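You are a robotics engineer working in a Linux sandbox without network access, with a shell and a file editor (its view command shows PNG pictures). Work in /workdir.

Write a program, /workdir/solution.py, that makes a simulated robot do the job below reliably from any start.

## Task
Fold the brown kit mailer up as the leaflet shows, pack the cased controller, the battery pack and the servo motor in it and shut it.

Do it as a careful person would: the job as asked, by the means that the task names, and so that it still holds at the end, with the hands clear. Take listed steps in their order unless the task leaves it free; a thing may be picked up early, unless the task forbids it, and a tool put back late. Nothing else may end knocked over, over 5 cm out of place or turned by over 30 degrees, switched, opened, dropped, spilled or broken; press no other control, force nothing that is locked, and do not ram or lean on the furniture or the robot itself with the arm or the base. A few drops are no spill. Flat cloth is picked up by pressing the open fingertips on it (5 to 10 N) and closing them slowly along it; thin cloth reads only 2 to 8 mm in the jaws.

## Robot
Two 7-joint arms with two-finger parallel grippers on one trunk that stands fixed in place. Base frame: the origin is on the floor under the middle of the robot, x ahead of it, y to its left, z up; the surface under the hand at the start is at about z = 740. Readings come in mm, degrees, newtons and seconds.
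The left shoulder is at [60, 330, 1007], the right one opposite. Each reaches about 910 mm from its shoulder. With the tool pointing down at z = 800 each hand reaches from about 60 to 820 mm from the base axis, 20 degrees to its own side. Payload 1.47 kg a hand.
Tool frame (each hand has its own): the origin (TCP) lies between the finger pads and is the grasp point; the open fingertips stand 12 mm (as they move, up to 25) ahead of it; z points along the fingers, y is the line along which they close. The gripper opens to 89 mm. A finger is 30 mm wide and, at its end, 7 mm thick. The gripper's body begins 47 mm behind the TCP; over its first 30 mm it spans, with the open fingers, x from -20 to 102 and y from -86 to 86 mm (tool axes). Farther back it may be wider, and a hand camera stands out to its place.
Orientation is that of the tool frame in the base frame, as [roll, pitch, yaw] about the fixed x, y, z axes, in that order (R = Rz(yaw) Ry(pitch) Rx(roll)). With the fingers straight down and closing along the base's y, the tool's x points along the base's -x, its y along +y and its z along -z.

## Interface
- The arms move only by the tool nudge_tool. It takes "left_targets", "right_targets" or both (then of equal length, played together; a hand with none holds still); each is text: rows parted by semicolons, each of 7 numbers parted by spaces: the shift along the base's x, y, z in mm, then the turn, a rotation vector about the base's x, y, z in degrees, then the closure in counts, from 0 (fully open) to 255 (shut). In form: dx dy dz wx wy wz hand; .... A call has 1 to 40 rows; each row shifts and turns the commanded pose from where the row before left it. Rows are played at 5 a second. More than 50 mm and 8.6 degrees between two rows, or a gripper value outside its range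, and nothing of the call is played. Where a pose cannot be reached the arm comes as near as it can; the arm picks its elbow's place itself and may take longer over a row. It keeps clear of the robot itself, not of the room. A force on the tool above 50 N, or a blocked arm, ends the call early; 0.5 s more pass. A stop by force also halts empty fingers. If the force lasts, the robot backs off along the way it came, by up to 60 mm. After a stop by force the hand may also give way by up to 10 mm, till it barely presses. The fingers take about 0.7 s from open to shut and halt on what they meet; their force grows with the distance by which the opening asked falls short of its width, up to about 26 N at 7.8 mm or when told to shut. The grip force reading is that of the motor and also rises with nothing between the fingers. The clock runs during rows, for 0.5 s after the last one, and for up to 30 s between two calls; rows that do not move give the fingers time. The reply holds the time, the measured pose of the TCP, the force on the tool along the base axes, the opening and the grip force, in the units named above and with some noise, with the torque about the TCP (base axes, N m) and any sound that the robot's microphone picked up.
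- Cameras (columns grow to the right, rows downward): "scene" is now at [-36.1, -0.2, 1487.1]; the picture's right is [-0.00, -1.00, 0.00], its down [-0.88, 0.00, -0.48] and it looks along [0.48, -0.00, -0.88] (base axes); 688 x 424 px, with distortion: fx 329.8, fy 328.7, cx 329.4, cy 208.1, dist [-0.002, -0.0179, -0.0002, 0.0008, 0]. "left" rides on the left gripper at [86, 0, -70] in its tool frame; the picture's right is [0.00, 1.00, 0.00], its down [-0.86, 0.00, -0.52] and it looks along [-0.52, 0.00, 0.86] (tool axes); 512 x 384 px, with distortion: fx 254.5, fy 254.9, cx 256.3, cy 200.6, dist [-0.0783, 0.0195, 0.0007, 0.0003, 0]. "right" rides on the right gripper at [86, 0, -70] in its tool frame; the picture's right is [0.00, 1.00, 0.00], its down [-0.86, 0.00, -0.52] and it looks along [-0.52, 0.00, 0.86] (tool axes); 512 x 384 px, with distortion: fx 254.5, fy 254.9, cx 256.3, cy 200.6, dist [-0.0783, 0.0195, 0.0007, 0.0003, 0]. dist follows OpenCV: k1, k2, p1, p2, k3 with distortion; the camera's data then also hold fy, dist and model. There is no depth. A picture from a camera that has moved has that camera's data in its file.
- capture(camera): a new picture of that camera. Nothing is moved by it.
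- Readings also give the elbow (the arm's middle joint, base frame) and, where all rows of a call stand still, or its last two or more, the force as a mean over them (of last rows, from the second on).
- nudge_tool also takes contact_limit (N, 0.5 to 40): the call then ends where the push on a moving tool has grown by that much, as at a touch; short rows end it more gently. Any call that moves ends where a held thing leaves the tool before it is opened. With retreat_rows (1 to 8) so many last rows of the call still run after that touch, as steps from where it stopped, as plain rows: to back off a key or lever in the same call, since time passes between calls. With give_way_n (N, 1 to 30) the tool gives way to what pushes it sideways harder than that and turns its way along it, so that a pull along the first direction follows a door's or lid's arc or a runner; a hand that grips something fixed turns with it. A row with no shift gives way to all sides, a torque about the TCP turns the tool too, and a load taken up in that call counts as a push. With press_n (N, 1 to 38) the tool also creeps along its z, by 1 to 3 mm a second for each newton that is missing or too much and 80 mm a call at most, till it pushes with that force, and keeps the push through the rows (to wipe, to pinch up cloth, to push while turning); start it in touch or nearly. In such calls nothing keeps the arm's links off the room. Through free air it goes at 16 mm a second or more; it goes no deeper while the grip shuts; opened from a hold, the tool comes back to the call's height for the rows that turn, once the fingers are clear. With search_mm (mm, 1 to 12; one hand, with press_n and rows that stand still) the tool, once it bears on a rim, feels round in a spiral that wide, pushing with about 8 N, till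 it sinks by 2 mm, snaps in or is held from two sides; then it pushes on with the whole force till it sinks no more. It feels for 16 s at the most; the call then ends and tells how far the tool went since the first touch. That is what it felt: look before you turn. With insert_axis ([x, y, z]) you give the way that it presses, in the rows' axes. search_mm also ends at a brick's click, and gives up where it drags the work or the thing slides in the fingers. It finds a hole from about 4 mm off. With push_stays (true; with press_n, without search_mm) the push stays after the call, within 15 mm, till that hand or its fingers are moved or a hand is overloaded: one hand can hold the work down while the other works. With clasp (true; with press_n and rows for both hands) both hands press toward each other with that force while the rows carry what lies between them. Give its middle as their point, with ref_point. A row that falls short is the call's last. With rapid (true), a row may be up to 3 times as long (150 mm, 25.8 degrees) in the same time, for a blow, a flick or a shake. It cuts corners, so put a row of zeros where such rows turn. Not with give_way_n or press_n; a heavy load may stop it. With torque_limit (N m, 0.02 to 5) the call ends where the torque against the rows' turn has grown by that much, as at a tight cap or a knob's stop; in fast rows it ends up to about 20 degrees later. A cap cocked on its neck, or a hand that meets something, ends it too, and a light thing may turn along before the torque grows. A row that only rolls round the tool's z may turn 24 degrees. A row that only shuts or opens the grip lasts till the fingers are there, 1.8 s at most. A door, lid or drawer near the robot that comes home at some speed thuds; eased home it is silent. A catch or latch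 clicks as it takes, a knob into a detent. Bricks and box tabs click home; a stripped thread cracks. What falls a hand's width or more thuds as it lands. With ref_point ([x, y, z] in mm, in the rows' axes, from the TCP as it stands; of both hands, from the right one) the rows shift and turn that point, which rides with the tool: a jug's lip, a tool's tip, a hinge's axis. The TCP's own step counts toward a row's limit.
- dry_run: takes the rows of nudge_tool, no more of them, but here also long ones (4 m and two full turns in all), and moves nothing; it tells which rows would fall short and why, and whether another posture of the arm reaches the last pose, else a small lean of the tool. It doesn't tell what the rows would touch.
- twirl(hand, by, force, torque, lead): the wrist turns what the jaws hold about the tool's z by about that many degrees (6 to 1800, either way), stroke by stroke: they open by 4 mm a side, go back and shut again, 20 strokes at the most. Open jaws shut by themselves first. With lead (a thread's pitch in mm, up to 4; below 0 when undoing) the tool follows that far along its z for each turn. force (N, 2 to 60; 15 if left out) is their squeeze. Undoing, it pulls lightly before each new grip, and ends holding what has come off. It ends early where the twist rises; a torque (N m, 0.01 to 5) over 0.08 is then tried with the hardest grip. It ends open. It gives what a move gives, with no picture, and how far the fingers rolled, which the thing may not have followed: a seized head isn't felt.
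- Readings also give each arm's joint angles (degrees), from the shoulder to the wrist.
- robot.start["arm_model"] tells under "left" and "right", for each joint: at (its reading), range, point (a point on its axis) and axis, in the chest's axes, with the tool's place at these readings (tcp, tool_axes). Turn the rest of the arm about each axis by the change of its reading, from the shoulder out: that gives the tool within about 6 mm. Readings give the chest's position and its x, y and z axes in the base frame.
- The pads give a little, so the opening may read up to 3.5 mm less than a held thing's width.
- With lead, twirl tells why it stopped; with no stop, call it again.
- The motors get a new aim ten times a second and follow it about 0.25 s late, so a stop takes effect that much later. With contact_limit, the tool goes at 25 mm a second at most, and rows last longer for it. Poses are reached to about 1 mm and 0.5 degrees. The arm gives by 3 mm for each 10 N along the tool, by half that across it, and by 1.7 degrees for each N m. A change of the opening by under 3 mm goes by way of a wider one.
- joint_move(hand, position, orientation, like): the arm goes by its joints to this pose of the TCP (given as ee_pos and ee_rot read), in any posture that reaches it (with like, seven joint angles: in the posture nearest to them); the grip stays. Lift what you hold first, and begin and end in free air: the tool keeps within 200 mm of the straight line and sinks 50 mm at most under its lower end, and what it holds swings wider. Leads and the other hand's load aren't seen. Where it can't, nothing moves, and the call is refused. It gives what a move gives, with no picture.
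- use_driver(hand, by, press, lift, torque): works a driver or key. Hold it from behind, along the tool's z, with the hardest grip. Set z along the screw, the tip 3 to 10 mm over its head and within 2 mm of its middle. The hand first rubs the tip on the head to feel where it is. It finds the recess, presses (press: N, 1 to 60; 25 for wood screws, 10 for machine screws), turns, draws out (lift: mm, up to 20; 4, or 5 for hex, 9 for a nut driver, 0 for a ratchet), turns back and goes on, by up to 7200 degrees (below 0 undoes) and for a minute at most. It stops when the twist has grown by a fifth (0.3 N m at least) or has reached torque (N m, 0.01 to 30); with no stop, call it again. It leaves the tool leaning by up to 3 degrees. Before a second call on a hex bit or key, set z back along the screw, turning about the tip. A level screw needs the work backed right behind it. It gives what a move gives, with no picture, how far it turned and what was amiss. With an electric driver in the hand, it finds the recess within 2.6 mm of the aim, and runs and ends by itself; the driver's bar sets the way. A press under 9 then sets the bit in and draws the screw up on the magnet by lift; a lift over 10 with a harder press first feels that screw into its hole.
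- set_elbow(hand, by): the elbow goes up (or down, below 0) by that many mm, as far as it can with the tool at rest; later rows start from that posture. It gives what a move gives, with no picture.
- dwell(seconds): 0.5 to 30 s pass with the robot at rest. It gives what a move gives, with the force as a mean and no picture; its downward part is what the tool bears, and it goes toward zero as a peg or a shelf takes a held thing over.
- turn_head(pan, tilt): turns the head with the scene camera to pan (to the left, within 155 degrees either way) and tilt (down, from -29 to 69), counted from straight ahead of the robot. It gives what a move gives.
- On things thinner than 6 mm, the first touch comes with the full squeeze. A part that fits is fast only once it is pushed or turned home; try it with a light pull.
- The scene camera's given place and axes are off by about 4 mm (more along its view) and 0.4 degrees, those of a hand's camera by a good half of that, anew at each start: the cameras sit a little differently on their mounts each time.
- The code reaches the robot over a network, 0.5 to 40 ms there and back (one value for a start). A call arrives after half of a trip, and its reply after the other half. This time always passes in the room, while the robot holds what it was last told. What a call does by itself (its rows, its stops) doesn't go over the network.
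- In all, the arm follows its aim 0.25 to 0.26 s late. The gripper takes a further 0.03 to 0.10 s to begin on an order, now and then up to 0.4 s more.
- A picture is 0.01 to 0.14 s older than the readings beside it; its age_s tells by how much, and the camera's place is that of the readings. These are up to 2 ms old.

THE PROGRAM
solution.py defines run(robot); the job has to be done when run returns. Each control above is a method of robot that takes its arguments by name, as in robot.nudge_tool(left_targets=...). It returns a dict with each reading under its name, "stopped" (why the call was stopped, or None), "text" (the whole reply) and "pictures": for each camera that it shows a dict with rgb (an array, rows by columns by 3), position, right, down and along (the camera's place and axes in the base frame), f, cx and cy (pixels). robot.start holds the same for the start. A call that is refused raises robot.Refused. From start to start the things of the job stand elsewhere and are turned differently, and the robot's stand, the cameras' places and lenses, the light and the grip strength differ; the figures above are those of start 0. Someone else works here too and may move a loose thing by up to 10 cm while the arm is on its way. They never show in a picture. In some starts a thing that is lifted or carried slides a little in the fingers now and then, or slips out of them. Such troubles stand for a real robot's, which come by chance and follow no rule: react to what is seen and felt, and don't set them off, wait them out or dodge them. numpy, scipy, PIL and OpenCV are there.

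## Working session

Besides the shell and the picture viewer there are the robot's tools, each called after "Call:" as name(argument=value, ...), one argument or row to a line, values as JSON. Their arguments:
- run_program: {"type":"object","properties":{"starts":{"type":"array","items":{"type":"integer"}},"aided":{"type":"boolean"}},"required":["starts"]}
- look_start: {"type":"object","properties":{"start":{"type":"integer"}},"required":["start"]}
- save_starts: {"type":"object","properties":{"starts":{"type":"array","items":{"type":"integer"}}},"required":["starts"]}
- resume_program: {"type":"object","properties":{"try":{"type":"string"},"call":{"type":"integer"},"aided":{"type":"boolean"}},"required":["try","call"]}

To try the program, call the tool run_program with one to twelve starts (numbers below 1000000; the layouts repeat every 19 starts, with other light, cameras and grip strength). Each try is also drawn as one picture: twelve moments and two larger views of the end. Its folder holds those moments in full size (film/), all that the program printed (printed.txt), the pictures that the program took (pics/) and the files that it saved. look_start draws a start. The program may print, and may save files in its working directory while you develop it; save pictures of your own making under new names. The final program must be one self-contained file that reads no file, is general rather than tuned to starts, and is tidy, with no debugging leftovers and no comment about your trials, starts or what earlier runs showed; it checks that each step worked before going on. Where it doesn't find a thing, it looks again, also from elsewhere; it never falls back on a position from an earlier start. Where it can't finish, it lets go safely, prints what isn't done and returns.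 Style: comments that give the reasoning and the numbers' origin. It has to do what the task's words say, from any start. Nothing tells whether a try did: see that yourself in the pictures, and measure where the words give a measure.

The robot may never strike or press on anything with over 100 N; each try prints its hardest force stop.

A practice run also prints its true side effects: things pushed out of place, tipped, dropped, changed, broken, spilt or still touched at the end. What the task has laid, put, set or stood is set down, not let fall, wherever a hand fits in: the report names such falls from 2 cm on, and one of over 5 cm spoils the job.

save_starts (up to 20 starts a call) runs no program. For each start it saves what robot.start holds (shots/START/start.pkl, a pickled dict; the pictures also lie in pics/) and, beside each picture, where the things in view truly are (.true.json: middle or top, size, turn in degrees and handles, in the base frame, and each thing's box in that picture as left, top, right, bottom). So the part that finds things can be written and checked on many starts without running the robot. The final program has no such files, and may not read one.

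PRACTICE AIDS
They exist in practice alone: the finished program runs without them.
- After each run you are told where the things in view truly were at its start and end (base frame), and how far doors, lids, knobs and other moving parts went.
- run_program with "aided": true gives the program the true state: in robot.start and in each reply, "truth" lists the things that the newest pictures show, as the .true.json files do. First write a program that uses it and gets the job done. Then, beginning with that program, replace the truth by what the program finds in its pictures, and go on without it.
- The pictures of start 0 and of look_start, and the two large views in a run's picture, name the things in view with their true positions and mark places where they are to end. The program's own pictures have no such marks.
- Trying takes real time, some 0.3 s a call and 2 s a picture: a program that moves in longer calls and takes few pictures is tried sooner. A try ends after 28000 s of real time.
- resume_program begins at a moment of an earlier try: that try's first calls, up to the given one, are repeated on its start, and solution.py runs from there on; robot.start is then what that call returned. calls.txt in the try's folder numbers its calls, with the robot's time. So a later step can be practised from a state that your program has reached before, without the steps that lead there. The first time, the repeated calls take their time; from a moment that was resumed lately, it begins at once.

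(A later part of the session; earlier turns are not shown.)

Call:
run_program(
  starts=[20,21,22,23,24,25,26,27,31,32,33,35],
  aided=true,
)

```text
start 20: the program ran to its end; ended at 771 s after 331 calls; force stops 0; side effects: none; picture: runs/062_start20/film.png
truly, at the start (base frame, mm): brown kit mailer middle [374.0, -22.0, 741.0], turned -85.0 degrees; cased controller middle [415.0, -422.0, 749.0], turned -131.0 degrees; brown kit mailer inside top [378.0, -22.0, 743.0], turned -85.0 degrees; battery pack middle [544.0, 235.0, 748.0], turned -180.0 degrees; servo motor middle [409.0, 290.0, 750.0], turned 101.0 degrees; brown kit mailer left inner wall middle [356.0, 184.0, 741.0], turned to 0.0 degrees (shut 90.0, open 0.0); brown kit mailer left wall top middle [359.0, 149.0, 741.0], turned to 0.0 degrees (shut 90.0, open 0.0); brown kit mailer left outer wall middle [362.0, 113.0, 741.0], turned to -0.0 degrees (shut 90.0, open 0.0); brown kit mailer left back ear middle [450.0, 110.0, 741.0], turned to 0.0 degrees (shut 90.0, open 0.0); brown kit mailer right back ear middle [471.0, -139.0, 741.0], turned to 0.0 degrees (shut 90.0, open 0.0); brown kit mailer right outer wall middle [385.0, -158.0, 741.0], turned to -0.0 degrees (shut 90.0, open 0.0); brown kit mailer right wall top middle [388.0, -193.0, 741.0], turned to 0.0 degrees (shut 90.0, open 0.0); brown kit mailer right inner wall middle [391.0, -228.0, 741.0], turned to 0.0 degrees (shut 90.0, open 0.0); brown kit mailer left lid wing middle [540.0, 108.0, 741.0], turned to 0.0 degrees (shut 90.0, open 0.0); brown kit mailer right lid wing middle [559.0, -123.0, 741.0], turned to 0.0 degrees (shut 90.0, open 0.0); brown kit mailer right front ear middle [297.0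, -154.0, 741.0], turned to -0.0 degrees (shut 90.0, open 0.0)
truly, at the end (base frame, mm): brown kit mailer left wall top middle [423.0, 99.0, 807.0], turned to 81.3 degrees (shut 90.0, open 0.0); brown kit mailer right wall top middle [422.0, -101.0, 807.0], turned to 80.3 degrees (shut 90.0, open 0.0); brown kit mailer left outer wall middle [423.0, 102.0, 774.0], turned to 89.6 degrees (shut 90.0, open 0.0); brown kit mailer left lid wing middle [424.0, 91.0, 780.0], turned to 89.1 degrees (shut 90.0, open 0.0); brown kit mailer right outer wall middle [422.0, -105.0, 774.0], turned to 89.7 degrees (shut 90.0, open 0.0); brown kit mailer right lid wing middle [423.0, -93.0, 780.0], turned to 89.3 degrees (shut 90.0, open 0.0); brown kit mailer left inner wall middle [423.0, 95.0, 776.0], turned to 98.0 degrees (shut 90.0, open 0.0); brown kit mailer right inner wall middle [422.0, -97.0, 776.0], turned to 99.0 degrees (shut 90.0, open 0.0); brown kit mailer lid middle [423.0, -1.0, 804.0], turned to 91.2 degrees (shut 90.0, open 0.0); brown kit mailer back wall middle [478.0, -1.0, 774.0], turned to 91.2 degrees (shut 90.0, open 0.0); brown kit mailer front wall middle [366.0, -1.0, 774.0], turned to 89.2 degrees (shut 90.0, open 0.0); leaflet middle [809.0, 1.0, 873.0], turned -86.0 degrees
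truly, parts that move: brown kit mailer left inner wall turns from 90 (shut) to 0 (open) degrees: 0 at the start, 0 to 110.3 on the way, 98 at the end; brown kit mailer left wall top turns from 90 (shut) to 0 (open) degrees: 0 at the start, 0 to 98.9 on the way, 81.3 at the end; brown kit mailer left outer wall turns from 90 (shut) to 0 (open) degrees: -0 at the start, -0 to 90.4 on the way, 89.6 at the end; brown kit mailer left back ear turns from 90 (shut) to 0 (open) degrees: 0 at the start, -1.1 to 140.7 on the way, 89.5 at the end; brown kit mailer right back ear turns from 90 (shut) to 0 (open) degrees: 0 at the start, -11.1 to 143.4 on the way, 89.5 at the end; brown kit mailer right outer wall turns from 90 (shut) to 0 (open) degrees: -0 at the start, -0 to 90.4 on the way, 89.7 at the end; brown kit mailer right wall top turns from 90 (shut) to 0 (open) degrees: 0 at the start, -0.3 to 89.1 on the way, 80.3 at the end; brown kit mailer right inner wall turns from 90 (shut) to 0 (open) degrees: 0 at the start, 0 to 111.7 on the way, 99 at the end

start 21: the program ran to its end; ended at 749 s after 316 calls; force stops 0; side effects: none; picture: runs/062_start21/film.png
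truly, at the start (base frame, mm): brown kit mailer middle [444.0, 98.0, 741.0], turned -75.0 degrees; cased controller middle [663.0, -156.0, 749.0], turned -108.0 degrees; brown kit mailer inside top [448.0, 99.0, 743.0], turned -75.0 degrees; battery pack middle [457.0, 410.0, 748.0], turned -47.0 degrees; servo motor middle [593.0, 462.0, 750.0], turned 133.0 degrees; brown kit mailer right outer wall middle [480.0, -33.0, 741.0], turned to -0.0 degrees (shut 90.0, open 0.0); brown kit mailer right wall top middle [489.0, -67.0, 741.0], turned to 0.0 degrees (shut 90.0, open 0.0); brown kit mailer right front ear middle [392.0, -45.0, 741.0], turned to -0.0 degrees (shut 90.0, open 0.0); brown kit mailer right inner wall middle [498.0, -102.0, 741.0], turned to 0.0 degrees (shut 90.0, open 0.0); brown kit mailer right back ear middle [561.0, 1.0, 741.0], turned to 0.0 degrees (shut 90.0, open 0.0); brown kit mailer front wall middle [358.0, 75.0, 741.0], turned to 0.0 degrees (shut 90.0, open 0.0); brown kit mailer back wall middle [530.0, 122.0, 741.0], turned to -0.0 degrees (shut 90.0, open 0.0); brown kit mailer left inner wall middle [390.0, 298.0, 741.0], turned to 0.0 degrees (shut 90.0, open 0.0); brown kit mailer left wall top middle [399.0, 264.0, 741.0], turned to 0.0 degrees (shut 90.0, open 0.0); brown kit mailer right lid wing middle [645.0, 33.0, 741.0], turned to 0.0 degrees (shut 90.0, open 0.0); brown kit mailer left outer wall middle [408.0, 230.0, 741.0], turned to -0.0 degrees (shut 90.0, open 0.0)
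truly, at the end (base frame, mm): brown kit mailer middle [425.0, 2.0, 741.0], turned -90.0 degrees; brown kit mailer right wall top middle [425.0, -98.0, 807.0], turned to 82.9 degrees (shut 90.0, open 0.0); brown kit mailer left wall top middle [425.0, 102.0, 807.0], turned to 84.0 degrees (shut 90.0, open 0.0); brown kit mailer right outer wall middle [425.0, -102.0, 774.0], turned to 89.6 degrees (shut 90.0, open 0.0); brown kit mailer right lid wing middle [426.0, -90.0, 780.0], turned to 89.1 degrees (shut 90.0, open 0.0); brown kit mailer left outer wall middle [425.0, 106.0, 774.0], turned to 89.6 degrees (shut 90.0, open 0.0); brown kit mailer left lid wing middle [427.0, 94.0, 780.0], turned to 89.1 degrees (shut 90.0, open 0.0); brown kit mailer right inner wall middle [425.0, -94.0, 775.0], turned to 96.4 degrees (shut 90.0, open 0.0); brown kit mailer left inner wall middle [425.0, 98.0, 775.0], turned to 95.3 degrees (shut 90.0, open 0.0); brown kit mailer lid middle [426.0, 2.0, 804.0], turned to 91.2 degrees (shut 90.0, open 0.0); brown kit mailer back wall middle [481.0, 2.0, 774.0], turned to 91.2 degrees (shut 90.0, open 0.0); brown kit mailer front wall middle [368.0, 2.0, 774.0], turned to 89.2 degrees (shut 90.0, open 0.0); leaflet middle [868.0, 158.0, 873.0], turned -89.0 degrees
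truly, parts that move: brown kit mailer right outer wall turns from 90 (shut) to 0 (open) degrees: -0 at the start, -0 to 90.4 on the way, 89.6 at the end; brown kit mailer right wall top turns from 90 (shut) to 0 (open) degrees: 0 at the start, -0.3 to 98.3 on the way, 82.9 at the end; brown kit mailer right front ear turns from 90 (shut) to 0 (open) degrees: -0 at the start, -22.5 to 150.9 on the way, 89.5 at the end; brown kit mailer right inner wall turns from 90 (shut) to 0 (open) degrees: 0 at the start, 0 to 107.6 on the way, 96.4 at the end; brown kit mailer right back ear turns from 90 (shut) to 0 (open) degrees: 0 at the start, -9.6 to 142.8 on the way, 89.5 at the end; brown kit mailer front wall turns from 90 (shut) to 0 (open) degrees: 0 at the start, -0.5 to 146.5 on the way, 89.2 at the end; brown kit mailer back wall turns from 90 (shut) to 0 (open) degrees: -0 at the start, -0 to 140.7 on the way, 91.2 at the end; brown kit mailer left inner wall turns from 90 (shut) to 0 (open) degrees: 0 at the start, 0 to 108.8 on the way, 95.3 at the end

start 22: the program ran to its end; ended at 759 s after 323 calls; force stops 0; side effects: none; picture: runs/062_start22/film.png
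truly, at the start (base frame, mm): brown kit mailer middle [382.0, -105.0, 741.0], turned -62.0 degrees; cased controller middle [378.0, -387.0, 749.0], turned 69.0 degrees; brown kit mailer inside top [386.0, -103.0, 743.0], turned -62.0 degrees; battery pack middle [405.0, 164.0, 748.0], turned -37.0 degrees; servo motor middle [304.0, 238.0, 750.0], turned 60.0 degrees; brown kit mailer right wall top middle [462.0, -257.0, 741.0], turned to 0.0 degrees (shut 90.0, open 0.0); brown kit mailer right outer wall middle [445.0, -225.0, 741.0], turned to -0.0 degrees (shut 90.0, open 0.0); brown kit mailer right inner wall middle [479.0, -288.0, 741.0], turned to 0.0 degrees (shut 90.0, open 0.0); brown kit mailer right front ear middle [363.0, -256.0, 741.0], turned to -0.0 degrees (shut 90.0, open 0.0); brown kit mailer right back ear middle [518.0, -175.0, 741.0], turned to 0.0 degrees (shut 90.0, open 0.0); brown kit mailer left lid wing middle [484.0, 80.0, 741.0], turned to 0.0 degrees (shut 90.0, open 0.0); brown kit mailer left back ear middle [402.0, 47.0, 741.0], turned to 0.0 degrees (shut 90.0, open 0.0); brown kit mailer front wall middle [304.0, -146.0, 741.0], turned to 0.0 degrees (shut 90.0, open 0.0); brown kit mailer back wall middle [461.0, -63.0, 741.0], turned to -0.0 degrees (shut 90.0, open 0.0); brown kit mailer left wall top middle [302.0, 47.0, 741.0], turned to 0.0 degrees (shut 90.0, open 0.0); brown kit mailer left inner wall middle [286.0, 78.0, 741.0], turned to 0.0 degrees (shut 90.0, open 0.0)
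truly, at the end (base frame, mm): brown kit mailer left wall top middle [424.0, 99.0, 807.0], turned to 81.6 degrees (shut 90.0, open 0.0); brown kit mailer right wall top middle [421.0, -101.0, 807.0], turned to 82.3 degrees (shut 90.0, open 0.0); brown kit mailer left outer wall middle [424.0, 103.0, 774.0], turned to 89.6 degrees (shut 90.0, open 0.0); brown kit mailer left lid wing middle [424.0, 91.0, 780.0], turned to 89.1 degrees (shut 90.0, open 0.0); brown kit mailer right outer wall middle [421.0, -104.0, 774.0], turned to 89.6 degrees (shut 90.0, open 0.0); brown kit mailer right lid wing middle [422.0, -93.0, 780.0], turned to 90.4 degrees (shut 90.0, open 0.0); brown kit mailer left inner wall middle [423.0, 95.0, 776.0], turned to 97.7 degrees (shut 90.0, open 0.0); brown kit mailer right inner wall middle [421.0, -97.0, 775.0], turned to 97.0 degrees (shut 90.0, open 0.0); brown kit mailer lid middle [422.0, -1.0, 804.0], turned to 91.0 degrees (shut 90.0, open 0.0); brown kit mailer back wall middle [478.0, -2.0, 774.0], turned to 91.2 degrees (shut 90.0, open 0.0); brown kit mailer front wall middle [365.0, 0.0, 774.0], turned to 89.1 degrees (shut 90.0, open 0.0); leaflet middle [775.0, -58.0, 873.0], turned -87.0 degrees
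truly, parts that move: brown kit mailer right wall top turns from 90 (shut) to 0 (open) degrees: 0 at the start, -0.4 to 94.2 on the way, 82.3 at the end; brown kit mailer right outer wall turns from 90 (shut) to 0 (open) degrees: -0 at the start, -0 to 90.4 on the way, 89.6 at the end; brown kit mailer right inner wall turns from 90 (shut) to 0 (open) degrees: 0 at the start, 0 to 107.3 on the way, 97 at the end; brown kit mailer right front ear turns from 90 (shut) to 0 (open) degrees: -0 at the start, -23.1 to 148.5 on the way, 89.5 at the end; brown kit mailer right back ear turns from 90 (shut) to 0 (open) degrees: 0 at the start, -9.7 to 142.3 on the way, 89.5 at the end; brown kit mailer left lid wing turns from 90 (shut) to 0 (open) degrees: 0 at the start, 0 to 157.3 on the way, 89.1 at the end; brown kit mailer left back ear turns from 90 (shut) to 0 (open) degrees: 0 at the start, -1.3 to 139.6 on the way, 89.5 at the end; brown kit mailer front wall turns from 90 (shut) to 0 (open) degrees: 0 at the start, -0.3 to 146.6 on the way, 89.1 at the end

start 23: the program ran to its end; ended at 778 s after 340 calls; force stops 0; side effects: none; picture: runs/062_start23/film.png
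truly, at the start (base frame, mm): brown kit mailer middle [370.0, -93.0, 741.0], turned -84.0 degrees; cased controller middle [609.0, -283.0, 749.0], turned 131.0 degrees; brown kit mailer inside top [374.0, -93.0, 743.0], turned -84.0 degrees; battery pack middle [473.0, 210.0, 748.0], turned 20.0 degrees; servo motor middle [570.0, 176.0, 750.0], turned -122.0 degrees; brown kit mailer right outer wall middle [385.0, -228.0, 741.0], turned to -0.0 degrees (shut 90.0, open 0.0); brown kit mailer right wall top middle [389.0, -264.0, 741.0], turned to 0.0 degrees (shut 90.0, open 0.0); brown kit mailer right inner wall middle [393.0, -299.0, 741.0], turned to 0.0 degrees (shut 90.0, open 0.0); brown kit mailer right back ear middle [471.0, -208.0, 741.0], turned to 0.0 degrees (shut 90.0, open 0.0); brown kit mailer left inner wall middle [346.0, 112.0, 741.0], turned to 0.0 degrees (shut 90.0, open 0.0); brown kit mailer right front ear middle [297.0, -227.0, 741.0], turned to -0.0 degrees (shut 90.0, open 0.0); brown kit mailer left wall top middle [350.0, 77.0, 741.0], turned to 0.0 degrees (shut 90.0, open 0.0); brown kit mailer left back ear middle [442.0, 41.0, 741.0], turned to 0.0 degrees (shut 90.0, open 0.0); brown kit mailer left outer wall middle [354.0, 42.0, 741.0], turned to -0.0 degrees (shut 90.0, open 0.0); brown kit mailer back wall middle [458.0, -83.0, 741.0], turned to -0.0 degrees (shut 90.0, open 0.0); brown kit mailer left lid wing middle [532.0, 42.0, 741.0], turned to 0.0 degrees (shut 90.0, open 0.0)
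truly, at the end (base frame, mm): brown kit mailer right wall top middle [425.0, -99.0, 807.0], turned to 80.9 degrees (shut 90.0, open 0.0); brown kit mailer left wall top middle [428.0, 102.0, 807.0], turned to 82.1 degrees (shut 90.0, open 0.0); brown kit mailer right outer wall middle [425.0, -102.0, 774.0], turned to 89.6 degrees (shut 90.0, open 0.0); brown kit mailer right lid wing middle [426.0, -91.0, 780.0], turned to 89.4 degrees (shut 90.0, open 0.0); brown kit mailer left outer wall middle [428.0, 105.0, 774.0], turned to 89.6 degrees (shut 90.0, open 0.0); brown kit mailer left lid wing middle [429.0, 94.0, 780.0], turned to 89.1 degrees (shut 90.0, open 0.0); brown kit mailer right inner wall middle [425.0, -95.0, 776.0], turned to 98.4 degrees (shut 90.0, open 0.0); brown kit mailer left inner wall middle [428.0, 98.0, 775.0], turned to 97.2 degrees (shut 90.0, open 0.0); brown kit mailer lid middle [427.0, 1.0, 804.0], turned to 91.2 degrees (shut 90.0, open 0.0); brown kit mailer back wall middle [483.0, 1.0, 774.0], turned to 91.2 degrees (shut 90.0, open 0.0); brown kit mailer front wall middle [370.0, 2.0, 774.0], turned to 89.2 degrees (shut 90.0, open 0.0); leaflet middle [834.0, -148.0, 873.0], turned -93.0 degrees
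truly, parts that move: brown kit mailer right outer wall turns from 90 (shut) to 0 (open) degrees: -0 at the start, -0 to 90.4 on the way, 89.6 at the end; brown kit mailer right wall top turns from 90 (shut) to 0 (open) degrees: 0 at the start, -0.3 to 91.8 on the way, 80.9 at the end; brown kit mailer right inner wall turns from 90 (shut) to 0 (open) degrees: 0 at the start, 0 to 111 on the way, 98.4 at the end; brown kit mailer right back ear turns from 90 (shut) to 0 (open) degrees: 0 at the start, -10.3 to 138.2 on the way, 89.5 at the end; brown kit mailer left inner wall turns from 90 (shut) to 0 (open) degrees: 0 at the start, 0 to 110.5 on the way, 97.2 at the end; brown kit mailer right front ear turns from 90 (shut) to 0 (open) degrees: -0 at the start, -17.8 to 148.6 on the way, 89.5 at the end; brown kit mailer left wall top turns from 90 (shut) to 0 (open) degrees: 0 at the start, 0 to 98.7 on the way, 82.1 at the end; brown kit mailer left back ear turns from 90 (shut) to 0 (open) degrees: 0 at the start, -1.3 to 142.2 on the way, 89.5 at the end

start 24: the program ran to its end; ended at 771 s after 325 calls; force stops 0; side effects: none; picture: runs/062_start24/film.png
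truly, at the start (base frame, mm): brown kit mailer middle [448.0, 43.0, 741.0], turned -107.0 degrees; cased controller middle [507.0, -214.0, 749.0], turned 175.0 degrees; brown kit mailer inside top [452.0, 41.0, 743.0], turned -107.0 degrees; battery pack middle [567.0, 345.0, 748.0], turned -13.0 degrees; servo motor middle [730.0, 190.0, 750.0], turned -4.0 degrees; brown kit mailer left inner wall middle [510.0, 240.0, 741.0], turned to 0.0 degrees (shut 90.0, open 0.0); brown kit mailer left wall top middle [500.0, 207.0, 741.0], turned to 0.0 degrees (shut 90.0, open 0.0); brown kit mailer left front ear middle [402.0, 188.0, 741.0], turned to -0.0 degrees (shut 90.0, open 0.0); brown kit mailer left outer wall middle [489.0, 172.0, 741.0], turned to -0.0 degrees (shut 90.0, open 0.0); brown kit mailer right inner wall middle [386.0, -155.0, 741.0], turned to 0.0 degrees (shut 90.0, open 0.0); brown kit mailer right wall top middle [397.0, -121.0, 741.0], turned to 0.0 degrees (shut 90.0, open 0.0); brown kit mailer right outer wall middle [408.0, -87.0, 741.0], turned to -0.0 degrees (shut 90.0, open 0.0); brown kit mailer right back ear middle [495.0, -103.0, 741.0], turned to 0.0 degrees (shut 90.0, open 0.0); brown kit mailer left back ear middle [569.0, 136.0, 741.0], turned to 0.0 degrees (shut 90.0, open 0.0); brown kit mailer right lid wing middle [582.0, -121.0, 741.0], turned to 0.0 degrees (shut 90.0, open 0.0); brown kit mailer right front ear middle [327.0, -50.0, 741.0], turned to -0.0 degrees (shut 90.0, open 0.0)
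truly, at the end (base frame, mm): brown kit mailer left wall top middle [429.0, 101.0, 807.0], turned to 84.2 degrees (shut 90.0, open 0.0); brown kit mailer right wall top middle [427.0, -100.0, 807.0], turned to 82.2 degrees (shut 90.0, open 0.0); brown kit mailer left lid wing middle [430.0, 93.0, 780.0], turned to 89.1 degrees (shut 90.0, open 0.0); brown kit mailer left outer wall middle [429.0, 104.0, 774.0], turned to 89.6 degrees (shut 90.0, open 0.0); brown kit mailer right outer wall middle [427.0, -103.0, 774.0], turned to 89.6 degrees (shut 90.0, open 0.0); brown kit mailer right lid wing middle [428.0, -92.0, 780.0], turned to 89.2 degrees (shut 90.0, open 0.0); brown kit mailer left inner wall middle [429.0, 97.0, 775.0], turned to 95.1 degrees (shut 90.0, open 0.0); brown kit mailer right inner wall middle [427.0, -96.0, 775.0], turned to 97.1 degrees (shut 90.0, open 0.0); brown kit mailer lid middle [428.0, 0.0, 804.0], turned to 91.1 degrees (shut 90.0, open 0.0); brown kit mailer back wall middle [484.0, 0.0, 774.0], turned to 91.2 degrees (shut 90.0, open 0.0); brown kit mailer front wall middle [371.0, 1.0, 774.0], turned to 89.1 degrees (shut 90.0, open 0.0)
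truly, parts that move: brown kit mailer left inner wall turns from 90 (shut) to 0 (open) degrees: 0 at the start, 0 to 109.6 on the way, 95.1 at the end; brown kit mailer left wall top turns from 90 (shut) to 0 (open) degrees: 0 at the start, -0.4 to 98.1 on the way, 84.2 at the end; brown kit mailer left front ear turns from 90 (shut) to 0 (open) degrees: -0 at the start, -23.3 to 148.5 on the way, 89.5 at the end; brown kit mailer left outer wall turns from 90 (shut) to 0 (open) degrees: -0 at the start, -0 to 90.4 on the way, 89.6 at the end; brown kit mailer right inner wall turns from 90 (shut) to 0 (open) degrees: 0 at the start, 0 to 110.1 on the way, 97.1 at the end; brown kit mailer right wall top turns from 90 (shut) to 0 (open) degrees: 0 at the start, 0 to 97.8 on the way, 82.2 at the end; brown kit mailer right outer wall turns from 90 (shut) to 0 (open) degrees: -0 at the start, -0 to 90.4 on the way, 89.6 at the end; brown kit mailer right back ear turns from 90 (shut) to 0 (open) degrees: 0 at the start, -1 to 140 on the way, 89.5 at the end

start 25: the program ran to its end; ended at 884 s after 382 calls; force stops 0; side effects: none; picture: runs/062_start25/film.png
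truly, at the start (base frame, mm): brown kit mailer middle [390.0, -20.0, 741.0], turned -79.0 degrees; cased controller middle [445.0, -531.0, 749.0], turned 175.0 degrees; brown kit mailer inside top [394.0, -19.0, 743.0], turned -79.0 degrees; battery pack middle [462.0, 192.0, 748.0], turned -21.0 degrees; servo motor middle [574.0, 224.0, 750.0], turned 110.0 degrees; brown kit mailer left back ear middle [453.0, 119.0, 741.0], turned to 0.0 degrees (shut 90.0, open 0.0); brown kit mailer left inner wall middle [352.0, 184.0, 741.0], turned to 0.0 degrees (shut 90.0, open 0.0); brown kit mailer left wall top middle [358.0, 149.0, 741.0], turned to 0.0 degrees (shut 90.0, open 0.0); brown kit mailer left outer wall middle [365.0, 114.0, 741.0], turned to -0.0 degrees (shut 90.0, open 0.0); brown kit mailer left lid wing middle [542.0, 127.0, 741.0], turned to 0.0 degrees (shut 90.0, open 0.0); brown kit mailer right inner wall middle [429.0, -223.0, 741.0], turned to 0.0 degrees (shut 90.0, open 0.0); brown kit mailer right wall top middle [422.0, -189.0, 741.0], turned to 0.0 degrees (shut 90.0, open 0.0); brown kit mailer right outer wall middle [416.0, -154.0, 741.0], turned to -0.0 degrees (shut 90.0, open 0.0); brown kit mailer right back ear middle [500.0, -127.0, 741.0], turned to 0.0 degrees (shut 90.0, open 0.0); brown kit mailer left front ear middle [281.0, 87.0, 741.0], turned to -0.0 degrees (shut 90.0, open 0.0); brown kit mailer back wall middle [478.0, -3.0, 741.0], turned to -0.0 degrees (shut 90.0, open 0.0)
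truly, at the end (base frame, mm): brown kit mailer right wall top middle [425.0, -103.0, 807.0], turned to 81.7 degrees (shut 90.0, open 0.0); brown kit mailer left wall top middle [428.0, 97.0, 807.0], turned to 82.8 degrees (shut 90.0, open 0.0); brown kit mailer right lid wing middle [427.0, -95.0, 780.0], turned to 89.1 degrees (shut 90.0, open 0.0); brown kit mailer right outer wall middle [425.0, -106.0, 774.0], turned to 89.6 degrees (shut 90.0, open 0.0); brown kit mailer left outer wall middle [428.0, 101.0, 774.0], turned to 89.6 degrees (shut 90.0, open 0.0); brown kit mailer left lid wing middle [429.0, 90.0, 780.0], turned to 89.1 degrees (shut 90.0, open 0.0); brown kit mailer right inner wall middle [425.0, -99.0, 776.0], turned to 97.6 degrees (shut 90.0, open 0.0); brown kit mailer left inner wall middle [428.0, 94.0, 775.0], turned to 96.5 degrees (shut 90.0, open 0.0); brown kit mailer lid middle [427.0, -3.0, 804.0], turned to 91.2 degrees (shut 90.0, open 0.0); brown kit mailer back wall middle [483.0, -4.0, 774.0], turned to 91.2 degrees (shut 90.0, open 0.0); brown kit mailer front wall middle [370.0, -2.0, 774.0], turned to 89.2 degrees (shut 90.0, open 0.0); leaflet middle [815.0, -18.0, 873.0], turned -86.0 degrees
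truly, parts that move: brown kit mailer left back ear turns from 90 (shut) to 0 (open) degrees: 0 at the start, -8.9 to 142 on the way, 89.5 at the end; brown kit mailer left inner wall turns from 90 (shut) to 0 (open) degrees: 0 at the start, 0 to 109.1 on the way, 96.5 at the end; brown kit mailer left wall top turns from 90 (shut) to 0 (open) degrees: 0 at the start, 0 to 98.7 on the way, 82.8 at the end; brown kit mailer left outer wall turns from 90 (shut) to 0 (open) degrees: -0 at the start, -0 to 90.4 on the way, 89.6 at the end; brown kit mailer left lid wing turns from 90 (shut) to 0 (open) degrees: 0 at the start, 0 to 162.1 on the way, 89.1 at the end; brown kit mailer right inner wall turns from 90 (shut) to 0 (open) degrees: 0 at the start, 0 to 108.9 on the way, 97.6 at the end; brown kit mailer right wall top turns from 90 (shut) to 0 (open) degrees: 0 at the start, -0.4 to 97.6 on the way, 81.7 at the end; brown kit mailer right outer wall turns from 90 (shut) to 0 (open) degrees: -0 at the start, -0 to 90.4 on the way, 89.6 at the end

start 26: the program ran to its end; ended at 822 s after 362 calls; force stops 0; side effects: none; picture: runs/062_start26/film.png
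truly, at the start (base frame, mm): brown kit mailer middle [438.0, 65.0, 741.0], turned -101.0 degrees; cased controller middle [336.0, -272.0, 749.0], turned -2.0 degrees; brown kit mailer inside top [442.0, 65.0, 743.0], turned -101.0 degrees; battery pack middle [576.0, 412.0, 748.0], turned -126.0 degrees; servo motor middle [629.0, 313.0, 750.0], turned -18.0 degrees; brown kit mailer right back ear middle [501.0, -74.0, 741.0], turned to 0.0 degrees (shut 90.0, open 0.0); brown kit mailer right outer wall middle [413.0, -68.0, 741.0], turned to -0.0 degrees (shut 90.0, open 0.0); brown kit mailer right wall top middle [406.0, -103.0, 741.0], turned to 0.0 degrees (shut 90.0, open 0.0); brown kit mailer right lid wing middle [590.0, -82.0, 741.0], turned to 0.0 degrees (shut 90.0, open 0.0); brown kit mailer right inner wall middle [400.0, -138.0, 741.0], turned to 0.0 degrees (shut 90.0, open 0.0); brown kit mailer back wall middle [526.0, 49.0, 741.0], turned to -0.0 degrees (shut 90.0, open 0.0); brown kit mailer right front ear middle [329.0, -41.0, 741.0], turned to -0.0 degrees (shut 90.0, open 0.0); brown kit mailer lid middle [612.0, 32.0, 741.0], turned to -0.0 degrees (shut 90.0, open 0.0); brown kit mailer left front ear middle [376.0, 205.0, 741.0], turned to -0.0 degrees (shut 90.0, open 0.0); brown kit mailer left wall top middle [471.0, 234.0, 741.0], turned to 0.0 degrees (shut 90.0, open 0.0); brown kit mailer left inner wall middle [477.0, 269.0, 741.0], turned to 0.0 degrees (shut 90.0, open 0.0)
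truly, at the end (base frame, mm): brown kit mailer right wall top middle [423.0, -102.0, 807.0], turned to 81.8 degrees (shut 90.0, open 0.0); brown kit mailer left wall top middle [428.0, 99.0, 807.0], turned to 82.0 degrees (shut 90.0, open 0.0); brown kit mailer right outer wall middle [423.0, -105.0, 774.0], turned to 89.6 degrees (shut 90.0, open 0.0); brown kit mailer right lid wing middle [425.0, -94.0, 780.0], turned to 89.4 degrees (shut 90.0, open 0.0); brown kit mailer left outer wall middle [428.0, 102.0, 774.0], turned to 89.6 degrees (shut 90.0, open 0.0); brown kit mailer left lid wing middle [429.0, 91.0, 780.0], turned to 89.1 degrees (shut 90.0, open 0.0); brown kit mailer right inner wall middle [423.0, -98.0, 776.0], turned to 97.6 degrees (shut 90.0, open 0.0); brown kit mailer left inner wall middle [428.0, 95.0, 775.0], turned to 97.3 degrees (shut 90.0, open 0.0); brown kit mailer lid middle [426.0, -2.0, 804.0], turned to 91.2 degrees (shut 90.0, open 0.0); brown kit mailer back wall middle [482.0, -3.0, 774.0], turned to 91.2 degrees (shut 90.0, open 0.0); brown kit mailer front wall middle [369.0, 0.0, 774.0], turned to 89.2 degrees (shut 90.0, open 0.0); leaflet middle [837.0, 80.0, 873.0], turned -91.0 degrees
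truly, parts that move: brown kit mailer right back ear turns from 90 (shut) to 0 (open) degrees: 0 at the start, -1.1 to 142.6 on the way, 89.5 at the end; brown kit mailer right outer wall turns from 90 (shut) to 0 (open) degrees: -0 at the start, -0 to 90.4 on the way, 89.6 at the end; brown kit mailer right wall top turns from 90 (shut) to 0 (open) degrees: 0 at the start, 0 to 97 on the way, 81.8 at the end; brown kit mailer right lid wing turns from 90 (shut) to 0 (open) degrees: 0 at the start, -0.2 to 158.6 on the way, 89.4 at the end; brown kit mailer right inner wall turns from 90 (shut) to 0 (open) degrees: 0 at the start, 0 to 110.4 on the way, 97.6 at the end; brown kit mailer back wall turns from 90 (shut) to 0 (open) degrees: -0 at the start, -0 to 139.9 on the way, 91.2 at the end; brown kit mailer right front ear turns from 90 (shut) to 0 (open) degrees: -0 at the start, -22.5 to 149.3 on the way, 89.5 at the end; brown kit mailer lid turns from 90 (shut) to 0 (open) degrees: -0 at the start, -2.7 to 91.2 on the way, 91.2 at the end

start 27: the program ran to its end; ended at 769 s after 326 calls; force stops 0; side effects: none; picture: runs/062_start27/film.png
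truly, at the start (base frame, mm): brown kit mailer middle [436.0, -46.0, 741.0], turned -54.0 degrees; cased controller middle [428.0, -451.0, 749.0], turned 21.0 degrees; brown kit mailer inside top [439.0, -44.0, 743.0], turned -54.0 degrees; battery pack middle [569.0, 313.0, 748.0], turned 2.0 degrees; servo motor middle [482.0, 287.0, 750.0], turned -45.0 degrees; brown kit mailer right front ear middle [437.0, -199.0, 741.0], turned to -0.0 degrees (shut 90.0, open 0.0); brown kit mailer right outer wall middle [515.0, -157.0, 741.0], turned to -0.0 degrees (shut 90.0, open 0.0); brown kit mailer front wall middle [364.0, -98.0, 741.0], turned to 0.0 degrees (shut 90.0, open 0.0); brown kit mailer right wall top middle [536.0, -186.0, 741.0], turned to 0.0 degrees (shut 90.0, open 0.0); brown kit mailer left back ear middle [435.0, 106.0, 741.0], turned to 0.0 degrees (shut 90.0, open 0.0); brown kit mailer right inner wall middle [557.0, -215.0, 741.0], turned to 0.0 degrees (shut 90.0, open 0.0); brown kit mailer left lid wing middle [512.0, 151.0, 741.0], turned to 0.0 degrees (shut 90.0, open 0.0); brown kit mailer left inner wall middle [315.0, 122.0, 741.0], turned to 0.0 degrees (shut 90.0, open 0.0); brown kit mailer left wall top middle [336.0, 93.0, 741.0], turned to 0.0 degrees (shut 90.0, open 0.0); brown kit mailer left outer wall middle [357.0, 64.0, 741.0], turned to -0.0 degrees (shut 90.0, open 0.0); brown kit mailer right back ear middle [580.0, -97.0, 741.0], turned to 0.0 degrees (shut 90.0, open 0.0)
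truly, at the end (base frame, mm): brown kit mailer middle [424.0, 1.0, 741.0], turned -90.0 degrees; brown kit mailer right wall top middle [424.0, -100.0, 807.0], turned to 81.4 degrees (shut 90.0, open 0.0); brown kit mailer left wall top middle [424.0, 101.0, 807.0], turned to 81.2 degrees (shut 90.0, open 0.0); brown kit mailer right outer wall middle [424.0, -103.0, 774.0], turned to 89.6 degrees (shut 90.0, open 0.0); brown kit mailer right lid wing middle [425.0, -91.0, 780.0], turned to 90.6 degrees (shut 90.0, open 0.0); brown kit mailer left outer wall middle [424.0, 104.0, 774.0], turned to 89.6 degrees (shut 90.0, open 0.0); brown kit mailer left lid wing middle [425.0, 93.0, 780.0], turned to 89.1 degrees (shut 90.0, open 0.0); brown kit mailer right inner wall middle [424.0, -96.0, 776.0], turned to 97.9 degrees (shut 90.0, open 0.0); brown kit mailer left inner wall middle [424.0, 97.0, 776.0], turned to 98.1 degrees (shut 90.0, open 0.0); brown kit mailer lid middle [424.0, 1.0, 804.0], turned to 91.2 degrees (shut 90.0, open 0.0); brown kit mailer back wall middle [480.0, 1.0, 774.0], turned to 91.2 degrees (shut 90.0, open 0.0); brown kit mailer front wall middle [367.0, 1.0, 774.0], turned to 89.2 degrees (shut 90.0, open 0.0); leaflet middle [829.0, -25.0, 873.0], turned -96.0 degrees
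truly, parts that move: brown kit mailer right front ear turns from 90 (shut) to 0 (open) degrees: -0 at the start, -24.5 to 147.3 on the way, 89.5 at the end; brown kit mailer right outer wall turns from 90 (shut) to 0 (open) degrees: -0 at the start, -0 to 90.4 on the way, 89.6 at the end; brown kit mailer front wall turns from 90 (shut) to 0 (open) degrees: 0 at the start, -0.6 to 147.1 on the way, 89.2 at the end; brown kit mailer right wall top turns from 90 (shut) to 0 (open) degrees: 0 at the start, -0.3 to 93.8 on the way, 81.4 at the end; brown kit mailer left back ear turns from 90 (shut) to 0 (open) degrees: 0 at the start, -1.2 to 142 on the way, 89.5 at the end; brown kit mailer right inner wall turns from 90 (shut) to 0 (open) degrees: 0 at the start, 0 to 109.1 on the way, 97.9 at the end; brown kit mailer left lid wing turns from 90 (shut) to 0 (open) degrees: 0 at the start, 0 to 159 on the way, 89.1 at the end; brown kit mailer left inner wall turns from 90 (shut) to 0 (open) degrees: 0 at the start, 0 to 109.8 on the way, 98.1 at the end

start 31: the program ran to its end; ended at 768 s after 323 calls; force stops 0; side effects: none; picture: runs/062_start31/film.png
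truly, at the start (base frame, mm): brown kit mailer middle [418.0, -117.0, 741.0], turned -79.0 degrees; cased controller middle [360.0, -392.0, 749.0], turned 35.0 degrees; brown kit mailer inside top [422.0, -116.0, 743.0], turned -79.0 degrees; battery pack middle [457.0, 275.0, 748.0], turned -53.0 degrees; servo motor middle [543.0, 129.0, 750.0], turned 158.0 degrees; brown kit mailer right outer wall middle [444.0, -250.0, 741.0], turned to -0.0 degrees (shut 90.0, open 0.0); brown kit mailer right back ear middle [528.0, -223.0, 741.0], turned to 0.0 degrees (shut 90.0, open 0.0); brown kit mailer right wall top middle [451.0, -285.0, 741.0], turned to 0.0 degrees (shut 90.0, open 0.0); brown kit mailer right inner wall middle [458.0, -320.0, 741.0], turned to 0.0 degrees (shut 90.0, open 0.0); brown kit mailer right front ear middle [356.0, -256.0, 741.0], turned to -0.0 degrees (shut 90.0, open 0.0); brown kit mailer back wall middle [505.0, -100.0, 741.0], turned to -0.0 degrees (shut 90.0, open 0.0); brown kit mailer right lid wing middle [614.0, -197.0, 741.0], turned to 0.0 degrees (shut 90.0, open 0.0); brown kit mailer front wall middle [331.0, -134.0, 741.0], turned to 0.0 degrees (shut 90.0, open 0.0); brown kit mailer lid middle [591.0, -83.0, 741.0], turned to -0.0 degrees (shut 90.0, open 0.0); brown kit mailer left inner wall middle [378.0, 86.0, 741.0], turned to 0.0 degrees (shut 90.0, open 0.0); brown kit mailer left back ear middle [480.0, 23.0, 741.0], turned to 0.0 degrees (shut 90.0, open 0.0)
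truly, at the end (base frame, mm): brown kit mailer left wall top middle [427.0, 99.0, 807.0], turned to 83.5 degrees (shut 90.0, open 0.0); brown kit mailer right wall top middle [424.0, -101.0, 807.0], turned to 81.6 degrees (shut 90.0, open 0.0); brown kit mailer left outer wall middle [427.0, 102.0, 774.0], turned to 89.6 degrees (shut 90.0, open 0.0); brown kit mailer left lid wing middle [428.0, 91.0, 780.0], turned to 89.1 degrees (shut 90.0, open 0.0); brown kit mailer right outer wall middle [424.0, -105.0, 774.0], turned to 89.6 degrees (shut 90.0, open 0.0); brown kit mailer right lid wing middle [425.0, -93.0, 780.0], turned to 89.4 degrees (shut 90.0, open 0.0); brown kit mailer left inner wall middle [427.0, 95.0, 775.0], turned to 95.8 degrees (shut 90.0, open 0.0); brown kit mailer right inner wall middle [424.0, -98.0, 776.0], turned to 97.7 degrees (shut 90.0, open 0.0); brown kit mailer lid middle [425.0, -1.0, 804.0], turned to 91.2 degrees (shut 90.0, open 0.0); brown kit mailer back wall middle [481.0, -2.0, 774.0], turned to 91.2 degrees (shut 90.0, open 0.0); brown kit mailer front wall middle [368.0, 0.0, 774.0], turned to 89.1 degrees (shut 90.0, open 0.0); leaflet middle [825.0, 10.0, 873.0], turned -94.0 degrees
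truly, parts that move: brown kit mailer right outer wall turns from 90 (shut) to 0 (open) degrees: -0 at the start, -0 to 90.4 on the way, 89.6 at the end; brown kit mailer right back ear turns from 90 (shut) to 0 (open) degrees: 0 at the start, -9 to 139.7 on the way, 89.5 at the end; brown kit mailer right wall top turns from 90 (shut) to 0 (open) degrees: 0 at the start, -0.3 to 94.3 on the way, 81.6 at the end; brown kit mailer right inner wall turns from 90 (shut) to 0 (open) degrees: 0 at the start, 0 to 110.7 on the way, 97.7 at the end; brown kit mailer right front ear turns from 90 (shut) to 0 (open) degrees: -0 at the start, -22.7 to 148.7 on the way, 89.5 at the end; brown kit mailer back wall turns from 90 (shut) to 0 (open) degrees: -0 at the start, -0 to 140.4 on the way, 91.2 at the end; brown kit mailer right lid wing turns from 90 (shut) to 0 (open) degrees: 0 at the start, -1.2 to 158.8 on the way, 89.4 at the end; brown kit mailer front wall turns from 90 (shut) to 0 (open) degrees: 0 at the start, -0.7 to 146.6 on the way, 89.1 at the end

start 32: the program ran to its end; ended at 759 s after 322 calls; force stops 0; side effects: none; picture: runs/062_start32/film.png
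truly, at the start (base frame, mm): brown kit mailer middle [431.0, 148.0, 741.0], turned -114.0 degrees; cased controller middle [354.0, -233.0, 749.0], turned -44.0 degrees; brown kit mailer inside top [435.0, 147.0, 743.0], turned -114.0 degrees; battery pack middle [567.0, 425.0, 748.0], turned -60.0 degrees; servo motor middle [406.0, 396.0, 750.0], turned 119.0 degrees; brown kit mailer left inner wall middle [516.0, 337.0, 741.0], turned to 0.0 degrees (shut 90.0, open 0.0); brown kit mailer left front ear middle [403.0, 298.0, 741.0], turned to -0.0 degrees (shut 90.0, open 0.0); brown kit mailer left wall top middle [502.0, 305.0, 741.0], turned to 0.0 degrees (shut 90.0, open 0.0); brown kit mailer left outer wall middle [487.0, 272.0, 741.0], turned to -0.0 degrees (shut 90.0, open 0.0); brown kit mailer right back ear middle [459.0, -2.0, 741.0], turned to 0.0 degrees (shut 90.0, open 0.0); brown kit mailer left back ear middle [562.0, 226.0, 741.0], turned to 0.0 degrees (shut 90.0, open 0.0); brown kit mailer right lid wing middle [544.0, -30.0, 741.0], turned to 0.0 degrees (shut 90.0, open 0.0); brown kit mailer right outer wall middle [375.0, 24.0, 741.0], turned to -0.0 degrees (shut 90.0, open 0.0); brown kit mailer right wall top middle [360.0, -8.0, 741.0], turned to 0.0 degrees (shut 90.0, open 0.0); brown kit mailer back wall middle [512.0, 111.0, 741.0], turned to -0.0 degrees (shut 90.0, open 0.0); brown kit mailer right inner wall middle [345.0, -40.0, 741.0], turned to 0.0 degrees (shut 90.0, open 0.0)
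truly, at the end (base frame, mm): brown kit mailer right wall top middle [425.0, -100.0, 807.0], turned to 82.0 degrees (shut 90.0, open 0.0); brown kit mailer left wall top middle [428.0, 100.0, 807.0], turned to 82.3 degrees (shut 90.0, open 0.0); brown kit mailer right outer wall middle [425.0, -104.0, 774.0], turned to 89.6 degrees (shut 90.0, open 0.0); brown kit mailer right lid wing middle [426.0, -92.0, 780.0], turned to 89.2 degrees (shut 90.0, open 0.0); brown kit mailer left outer wall middle [428.0, 103.0, 774.0], turned to 89.6 degrees (shut 90.0, open 0.0); brown kit mailer left lid wing middle [429.0, 92.0, 780.0], turned to 89.1 degrees (shut 90.0, open 0.0); brown kit mailer right inner wall middle [425.0, -96.0, 775.0], turned to 97.3 degrees (shut 90.0, open 0.0); brown kit mailer left inner wall middle [428.0, 96.0, 775.0], turned to 97.0 degrees (shut 90.0, open 0.0); brown kit mailer lid middle [427.0, 0.0, 804.0], turned to 91.2 degrees (shut 90.0, open 0.0); brown kit mailer back wall middle [482.0, -1.0, 774.0], turned to 91.2 degrees (shut 90.0, open 0.0); brown kit mailer front wall middle [369.0, 1.0, 774.0], turned to 89.1 degrees (shut 90.0, open 0.0); leaflet middle [819.0, 68.0, 873.0], turned -95.0 degrees
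truly, parts that move: brown kit mailer left inner wall turns from 90 (shut) to 0 (open) degrees: 0 at the start, 0 to 109.3 on the way, 97 at the end; brown kit mailer left front ear turns from 90 (shut) to 0 (open) degrees: -0 at the start, -22.8 to 148 on the way, 89.5 at the end; brown kit mailer left wall top turns from 90 (shut) to 0 (open) degrees: 0 at the start, -0.3 to 99.2 on the way, 82.3 at the end; brown kit mailer left outer wall turns from 90 (shut) to 0 (open) degrees: -0 at the start, -0.1 to 90.4 on the way, 89.6 at the end; brown kit mailer right back ear turns from 90 (shut) to 0 (open) degrees: 0 at the start, -1.2 to 141.8 on the way, 89.5 at the end; brown kit mailer left back ear turns from 90 (shut) to 0 (open) degrees: 0 at the start, -8.6 to 142.9 on the way, 89.5 at the end; brown kit mailer right lid wing turns from 90 (shut) to 0 (open) degrees: 0 at the start, -0.4 to 158.3 on the way, 89.2 at the end; brown kit mailer right outer wall turns from 90 (shut) to 0 (open) degrees: -0 at the start, -0 to 90.4 on the way, 89.6 at the end

start 33: the program ran to its end; ended at 763 s after 325 calls; force stops 0; side effects: none; picture: runs/062_start33/film.png
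truly, at the start (base frame, mm): brown kit mailer middle [554.0, -21.0, 741.0], turned -99.0 degrees; cased controller middle [591.0, -350.0, 749.0], turned -3.0 degrees; brown kit mailer inside top [558.0, -22.0, 743.0], turned -99.0 degrees; battery pack middle [684.0, 242.0, 748.0], turned 61.0 degrees; servo motor middle [494.0, 297.0, 750.0], turned -145.0 degrees; brown kit mailer right outer wall middle [532.0, -155.0, 741.0], turned to -0.0 degrees (shut 90.0, open 0.0); brown kit mailer right wall top middle [526.0, -191.0, 741.0], turned to 0.0 degrees (shut 90.0, open 0.0); brown kit mailer right front ear middle [447.0, -130.0, 741.0], turned to -0.0 degrees (shut 90.0, open 0.0); brown kit mailer right inner wall middle [521.0, -225.0, 741.0], turned to 0.0 degrees (shut 90.0, open 0.0); brown kit mailer right back ear middle [620.0, -159.0, 741.0], turned to 0.0 degrees (shut 90.0, open 0.0); brown kit mailer front wall middle [467.0, -7.0, 741.0], turned to 0.0 degrees (shut 90.0, open 0.0); brown kit mailer back wall middle [642.0, -35.0, 741.0], turned to -0.0 degrees (shut 90.0, open 0.0); brown kit mailer right lid wing middle [710.0, -164.0, 741.0], turned to 0.0 degrees (shut 90.0, open 0.0); brown kit mailer lid middle [728.0, -50.0, 741.0], turned to -0.0 degrees (shut 90.0, open 0.0); brown kit mailer left front ear middle [488.0, 117.0, 741.0], turned to -0.0 degrees (shut 90.0, open 0.0); brown kit mailer left outer wall middle [576.0, 113.0, 741.0], turned to -0.0 degrees (shut 90.0, open 0.0)
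truly, at the end (base frame, mm): brown kit mailer right wall top middle [429.0, -100.0, 807.0], turned to 80.6 degrees (shut 90.0, open 0.0); brown kit mailer left wall top middle [434.0, 100.0, 807.0], turned to 82.0 degrees (shut 90.0, open 0.0); brown kit mailer right lid wing middle [430.0, -93.0, 780.0], turned to 89.1 degrees (shut 90.0, open 0.0); brown kit mailer right outer wall middle [429.0, -104.0, 774.0], turned to 89.6 degrees (shut 90.0, open 0.0); brown kit mailer left outer wall middle [435.0, 103.0, 774.0], turned to 89.6 degrees (shut 90.0, open 0.0); brown kit mailer left lid wing middle [435.0, 92.0, 780.0], turned to 89.1 degrees (shut 90.0, open 0.0); brown kit mailer right inner wall middle [429.0, -97.0, 776.0], turned to 98.7 degrees (shut 90.0, open 0.0); brown kit mailer left inner wall middle [434.0, 96.0, 775.0], turned to 97.3 degrees (shut 90.0, open 0.0); brown kit mailer lid middle [432.0, 0.0, 804.0], turned to 91.2 degrees (shut 90.0, open 0.0); brown kit mailer back wall middle [487.0, -2.0, 774.0], turned to 91.2 degrees (shut 90.0, open 0.0); brown kit mailer front wall middle [375.0, 1.0, 774.0], turned to 89.2 degrees (shut 90.0, open 0.0)
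truly, parts that move: brown kit mailer right outer wall turns from 90 (shut) to 0 (open) degrees: -0 at the start, -0 to 90.4 on the way, 89.6 at the end; brown kit mailer right wall top turns from 90 (shut) to 0 (open) degrees: 0 at the start, 0 to 88.7 on the way, 80.6 at the end; brown kit mailer right front ear turns from 90 (shut) to 0 (open) degrees: -0 at the start, -22.4 to 144.6 on the way, 89.5 at the end; brown kit mailer right inner wall turns from 90 (shut) to 0 (open) degrees: 0 at the start, 0 to 110.8 on the way, 98.7 at the end; brown kit mailer right back ear turns from 90 (shut) to 0 (open) degrees: 0 at the start, -1.2 to 141.7 on the way, 89.5 at the end; brown kit mailer front wall turns from 90 (shut) to 0 (open) degrees: 0 at the start, -0.6 to 146.6 on the way, 89.2 at the end; brown kit mailer back wall turns from 90 (shut) to 0 (open) degrees: -0 at the start, -0 to 140.1 on the way, 91.2 at the end; brown kit mailer right lid wing turns from 90 (shut) to 0 (open) degrees: 0 at the start, -0.1 to 157.5 on the way, 89.1 at the end

start 35: the program ran to its end; ended at 783 s after 339 calls; force stops 0; side effects: none; picture: runs/062_start35/film.png
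truly, at the start (base frame, mm): brown kit mailer middle [516.0, -49.0, 741.0], turned -126.0 degrees; cased controller middle [474.0, -307.0, 749.0], turned 171.0 degrees; brown kit mailer inside top [519.0, -51.0, 743.0], turned -126.0 degrees; battery pack middle [588.0, 271.0, 748.0], turned 63.0 degrees; servo motor middle [736.0, 134.0, 750.0], turned 50.0 degrees; brown kit mailer left front ear middle [518.0, 104.0, 741.0], turned to -0.0 degrees (shut 90.0, open 0.0); brown kit mailer right wall top middle [416.0, -188.0, 741.0], turned to 0.0 degrees (shut 90.0, open 0.0); brown kit mailer right outer wall middle [437.0, -159.0, 741.0], turned to -0.0 degrees (shut 90.0, open 0.0); brown kit mailer right inner wall middle [395.0, -217.0, 741.0], turned to 0.0 degrees (shut 90.0, open 0.0); brown kit mailer front wall middle [444.0, 3.0, 741.0], turned to 0.0 degrees (shut 90.0, open 0.0); brown kit mailer right back ear middle [514.0, -202.0, 741.0], turned to 0.0 degrees (shut 90.0, open 0.0); brown kit mailer right front ear middle [372.0, -99.0, 741.0], turned to -0.0 degrees (shut 90.0, open 0.0); brown kit mailer left outer wall middle [596.0, 61.0, 741.0], turned to -0.0 degrees (shut 90.0, open 0.0); brown kit mailer left wall top middle [617.0, 90.0, 741.0], turned to 0.0 degrees (shut 90.0, open 0.0); brown kit mailer left inner wall middle [637.0, 119.0, 741.0], turned to 0.0 degrees (shut 90.0, open 0.0); brown kit mailer right lid wing middle [592.0, -246.0, 741.0], turned to 0.0 degrees (shut 90.0, open 0.0)
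truly, at the end (base frame, mm): brown kit mailer right wall top middle [420.0, -104.0, 807.0], turned to 80.5 degrees (shut 90.0, open 0.0); brown kit mailer left wall top middle [421.0, 96.0, 807.0], turned to 81.3 degrees (shut 90.0, open 0.0); brown kit mailer right outer wall middle [420.0, -108.0, 774.0], turned to 89.6 degrees (shut 90.0, open 0.0); brown kit mailer right lid wing middle [422.0, -96.0, 780.0], turned to 89.5 degrees (shut 90.0, open 0.0); brown kit mailer right inner wall middle [420.0, -101.0, 776.0], turned to 98.7 degrees (shut 90.0, open 0.0); brown kit mailer left outer wall middle [421.0, 99.0, 774.0], turned to 89.6 degrees (shut 90.0, open 0.0); brown kit mailer left inner wall middle [421.0, 92.0, 776.0], turned to 98.0 degrees (shut 90.0, open 0.0); brown kit mailer lid middle [421.0, -4.0, 804.0], turned to 91.2 degrees (shut 90.0, open 0.0); brown kit mailer back wall middle [476.0, -4.0, 774.0], turned to 91.2 degrees (shut 90.0, open 0.0); brown kit mailer front wall middle [364.0, -4.0, 774.0], turned to 89.2 degrees (shut 90.0, open 0.0)
truly, parts that move: brown kit mailer left front ear turns from 90 (shut) to 0 (open) degrees: -0 at the start, -24.2 to 146.1 on the way, 89.5 at the end; brown kit mailer right wall top turns from 90 (shut) to 0 (open) degrees: 0 at the start, 0 to 89.5 on the way, 80.5 at the end; brown kit mailer right outer wall turns from 90 (shut) to 0 (open) degrees: -0 at the start, -0.1 to 90.3 on the way, 89.6 at the end; brown kit mailer right inner wall turns from 90 (shut) to 0 (open) degrees: 0 at the start, 0 to 110.8 on the way, 98.7 at the end; brown kit mailer front wall turns from 90 (shut) to 0 (open) degrees: 0 at the start, -0.6 to 147.1 on the way, 89.2 at the end; brown kit mailer right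 back ear turns from 90 (shut) to 0 (open) degrees: 0 at the start, -1.2 to 145.1 on the way, 89.5 at the end; brown kit mailer right front ear turns from 90 (shut) to 0 (open) degrees: -0 at the start, -24.2 to 144.9 on the way, 89.5 at the end; brown kit mailer left outer wall turns from 90 (shut) to 0 (open) degrees: -0 at the start, -0 to 90.2 on the way, 89.6 at the end
```

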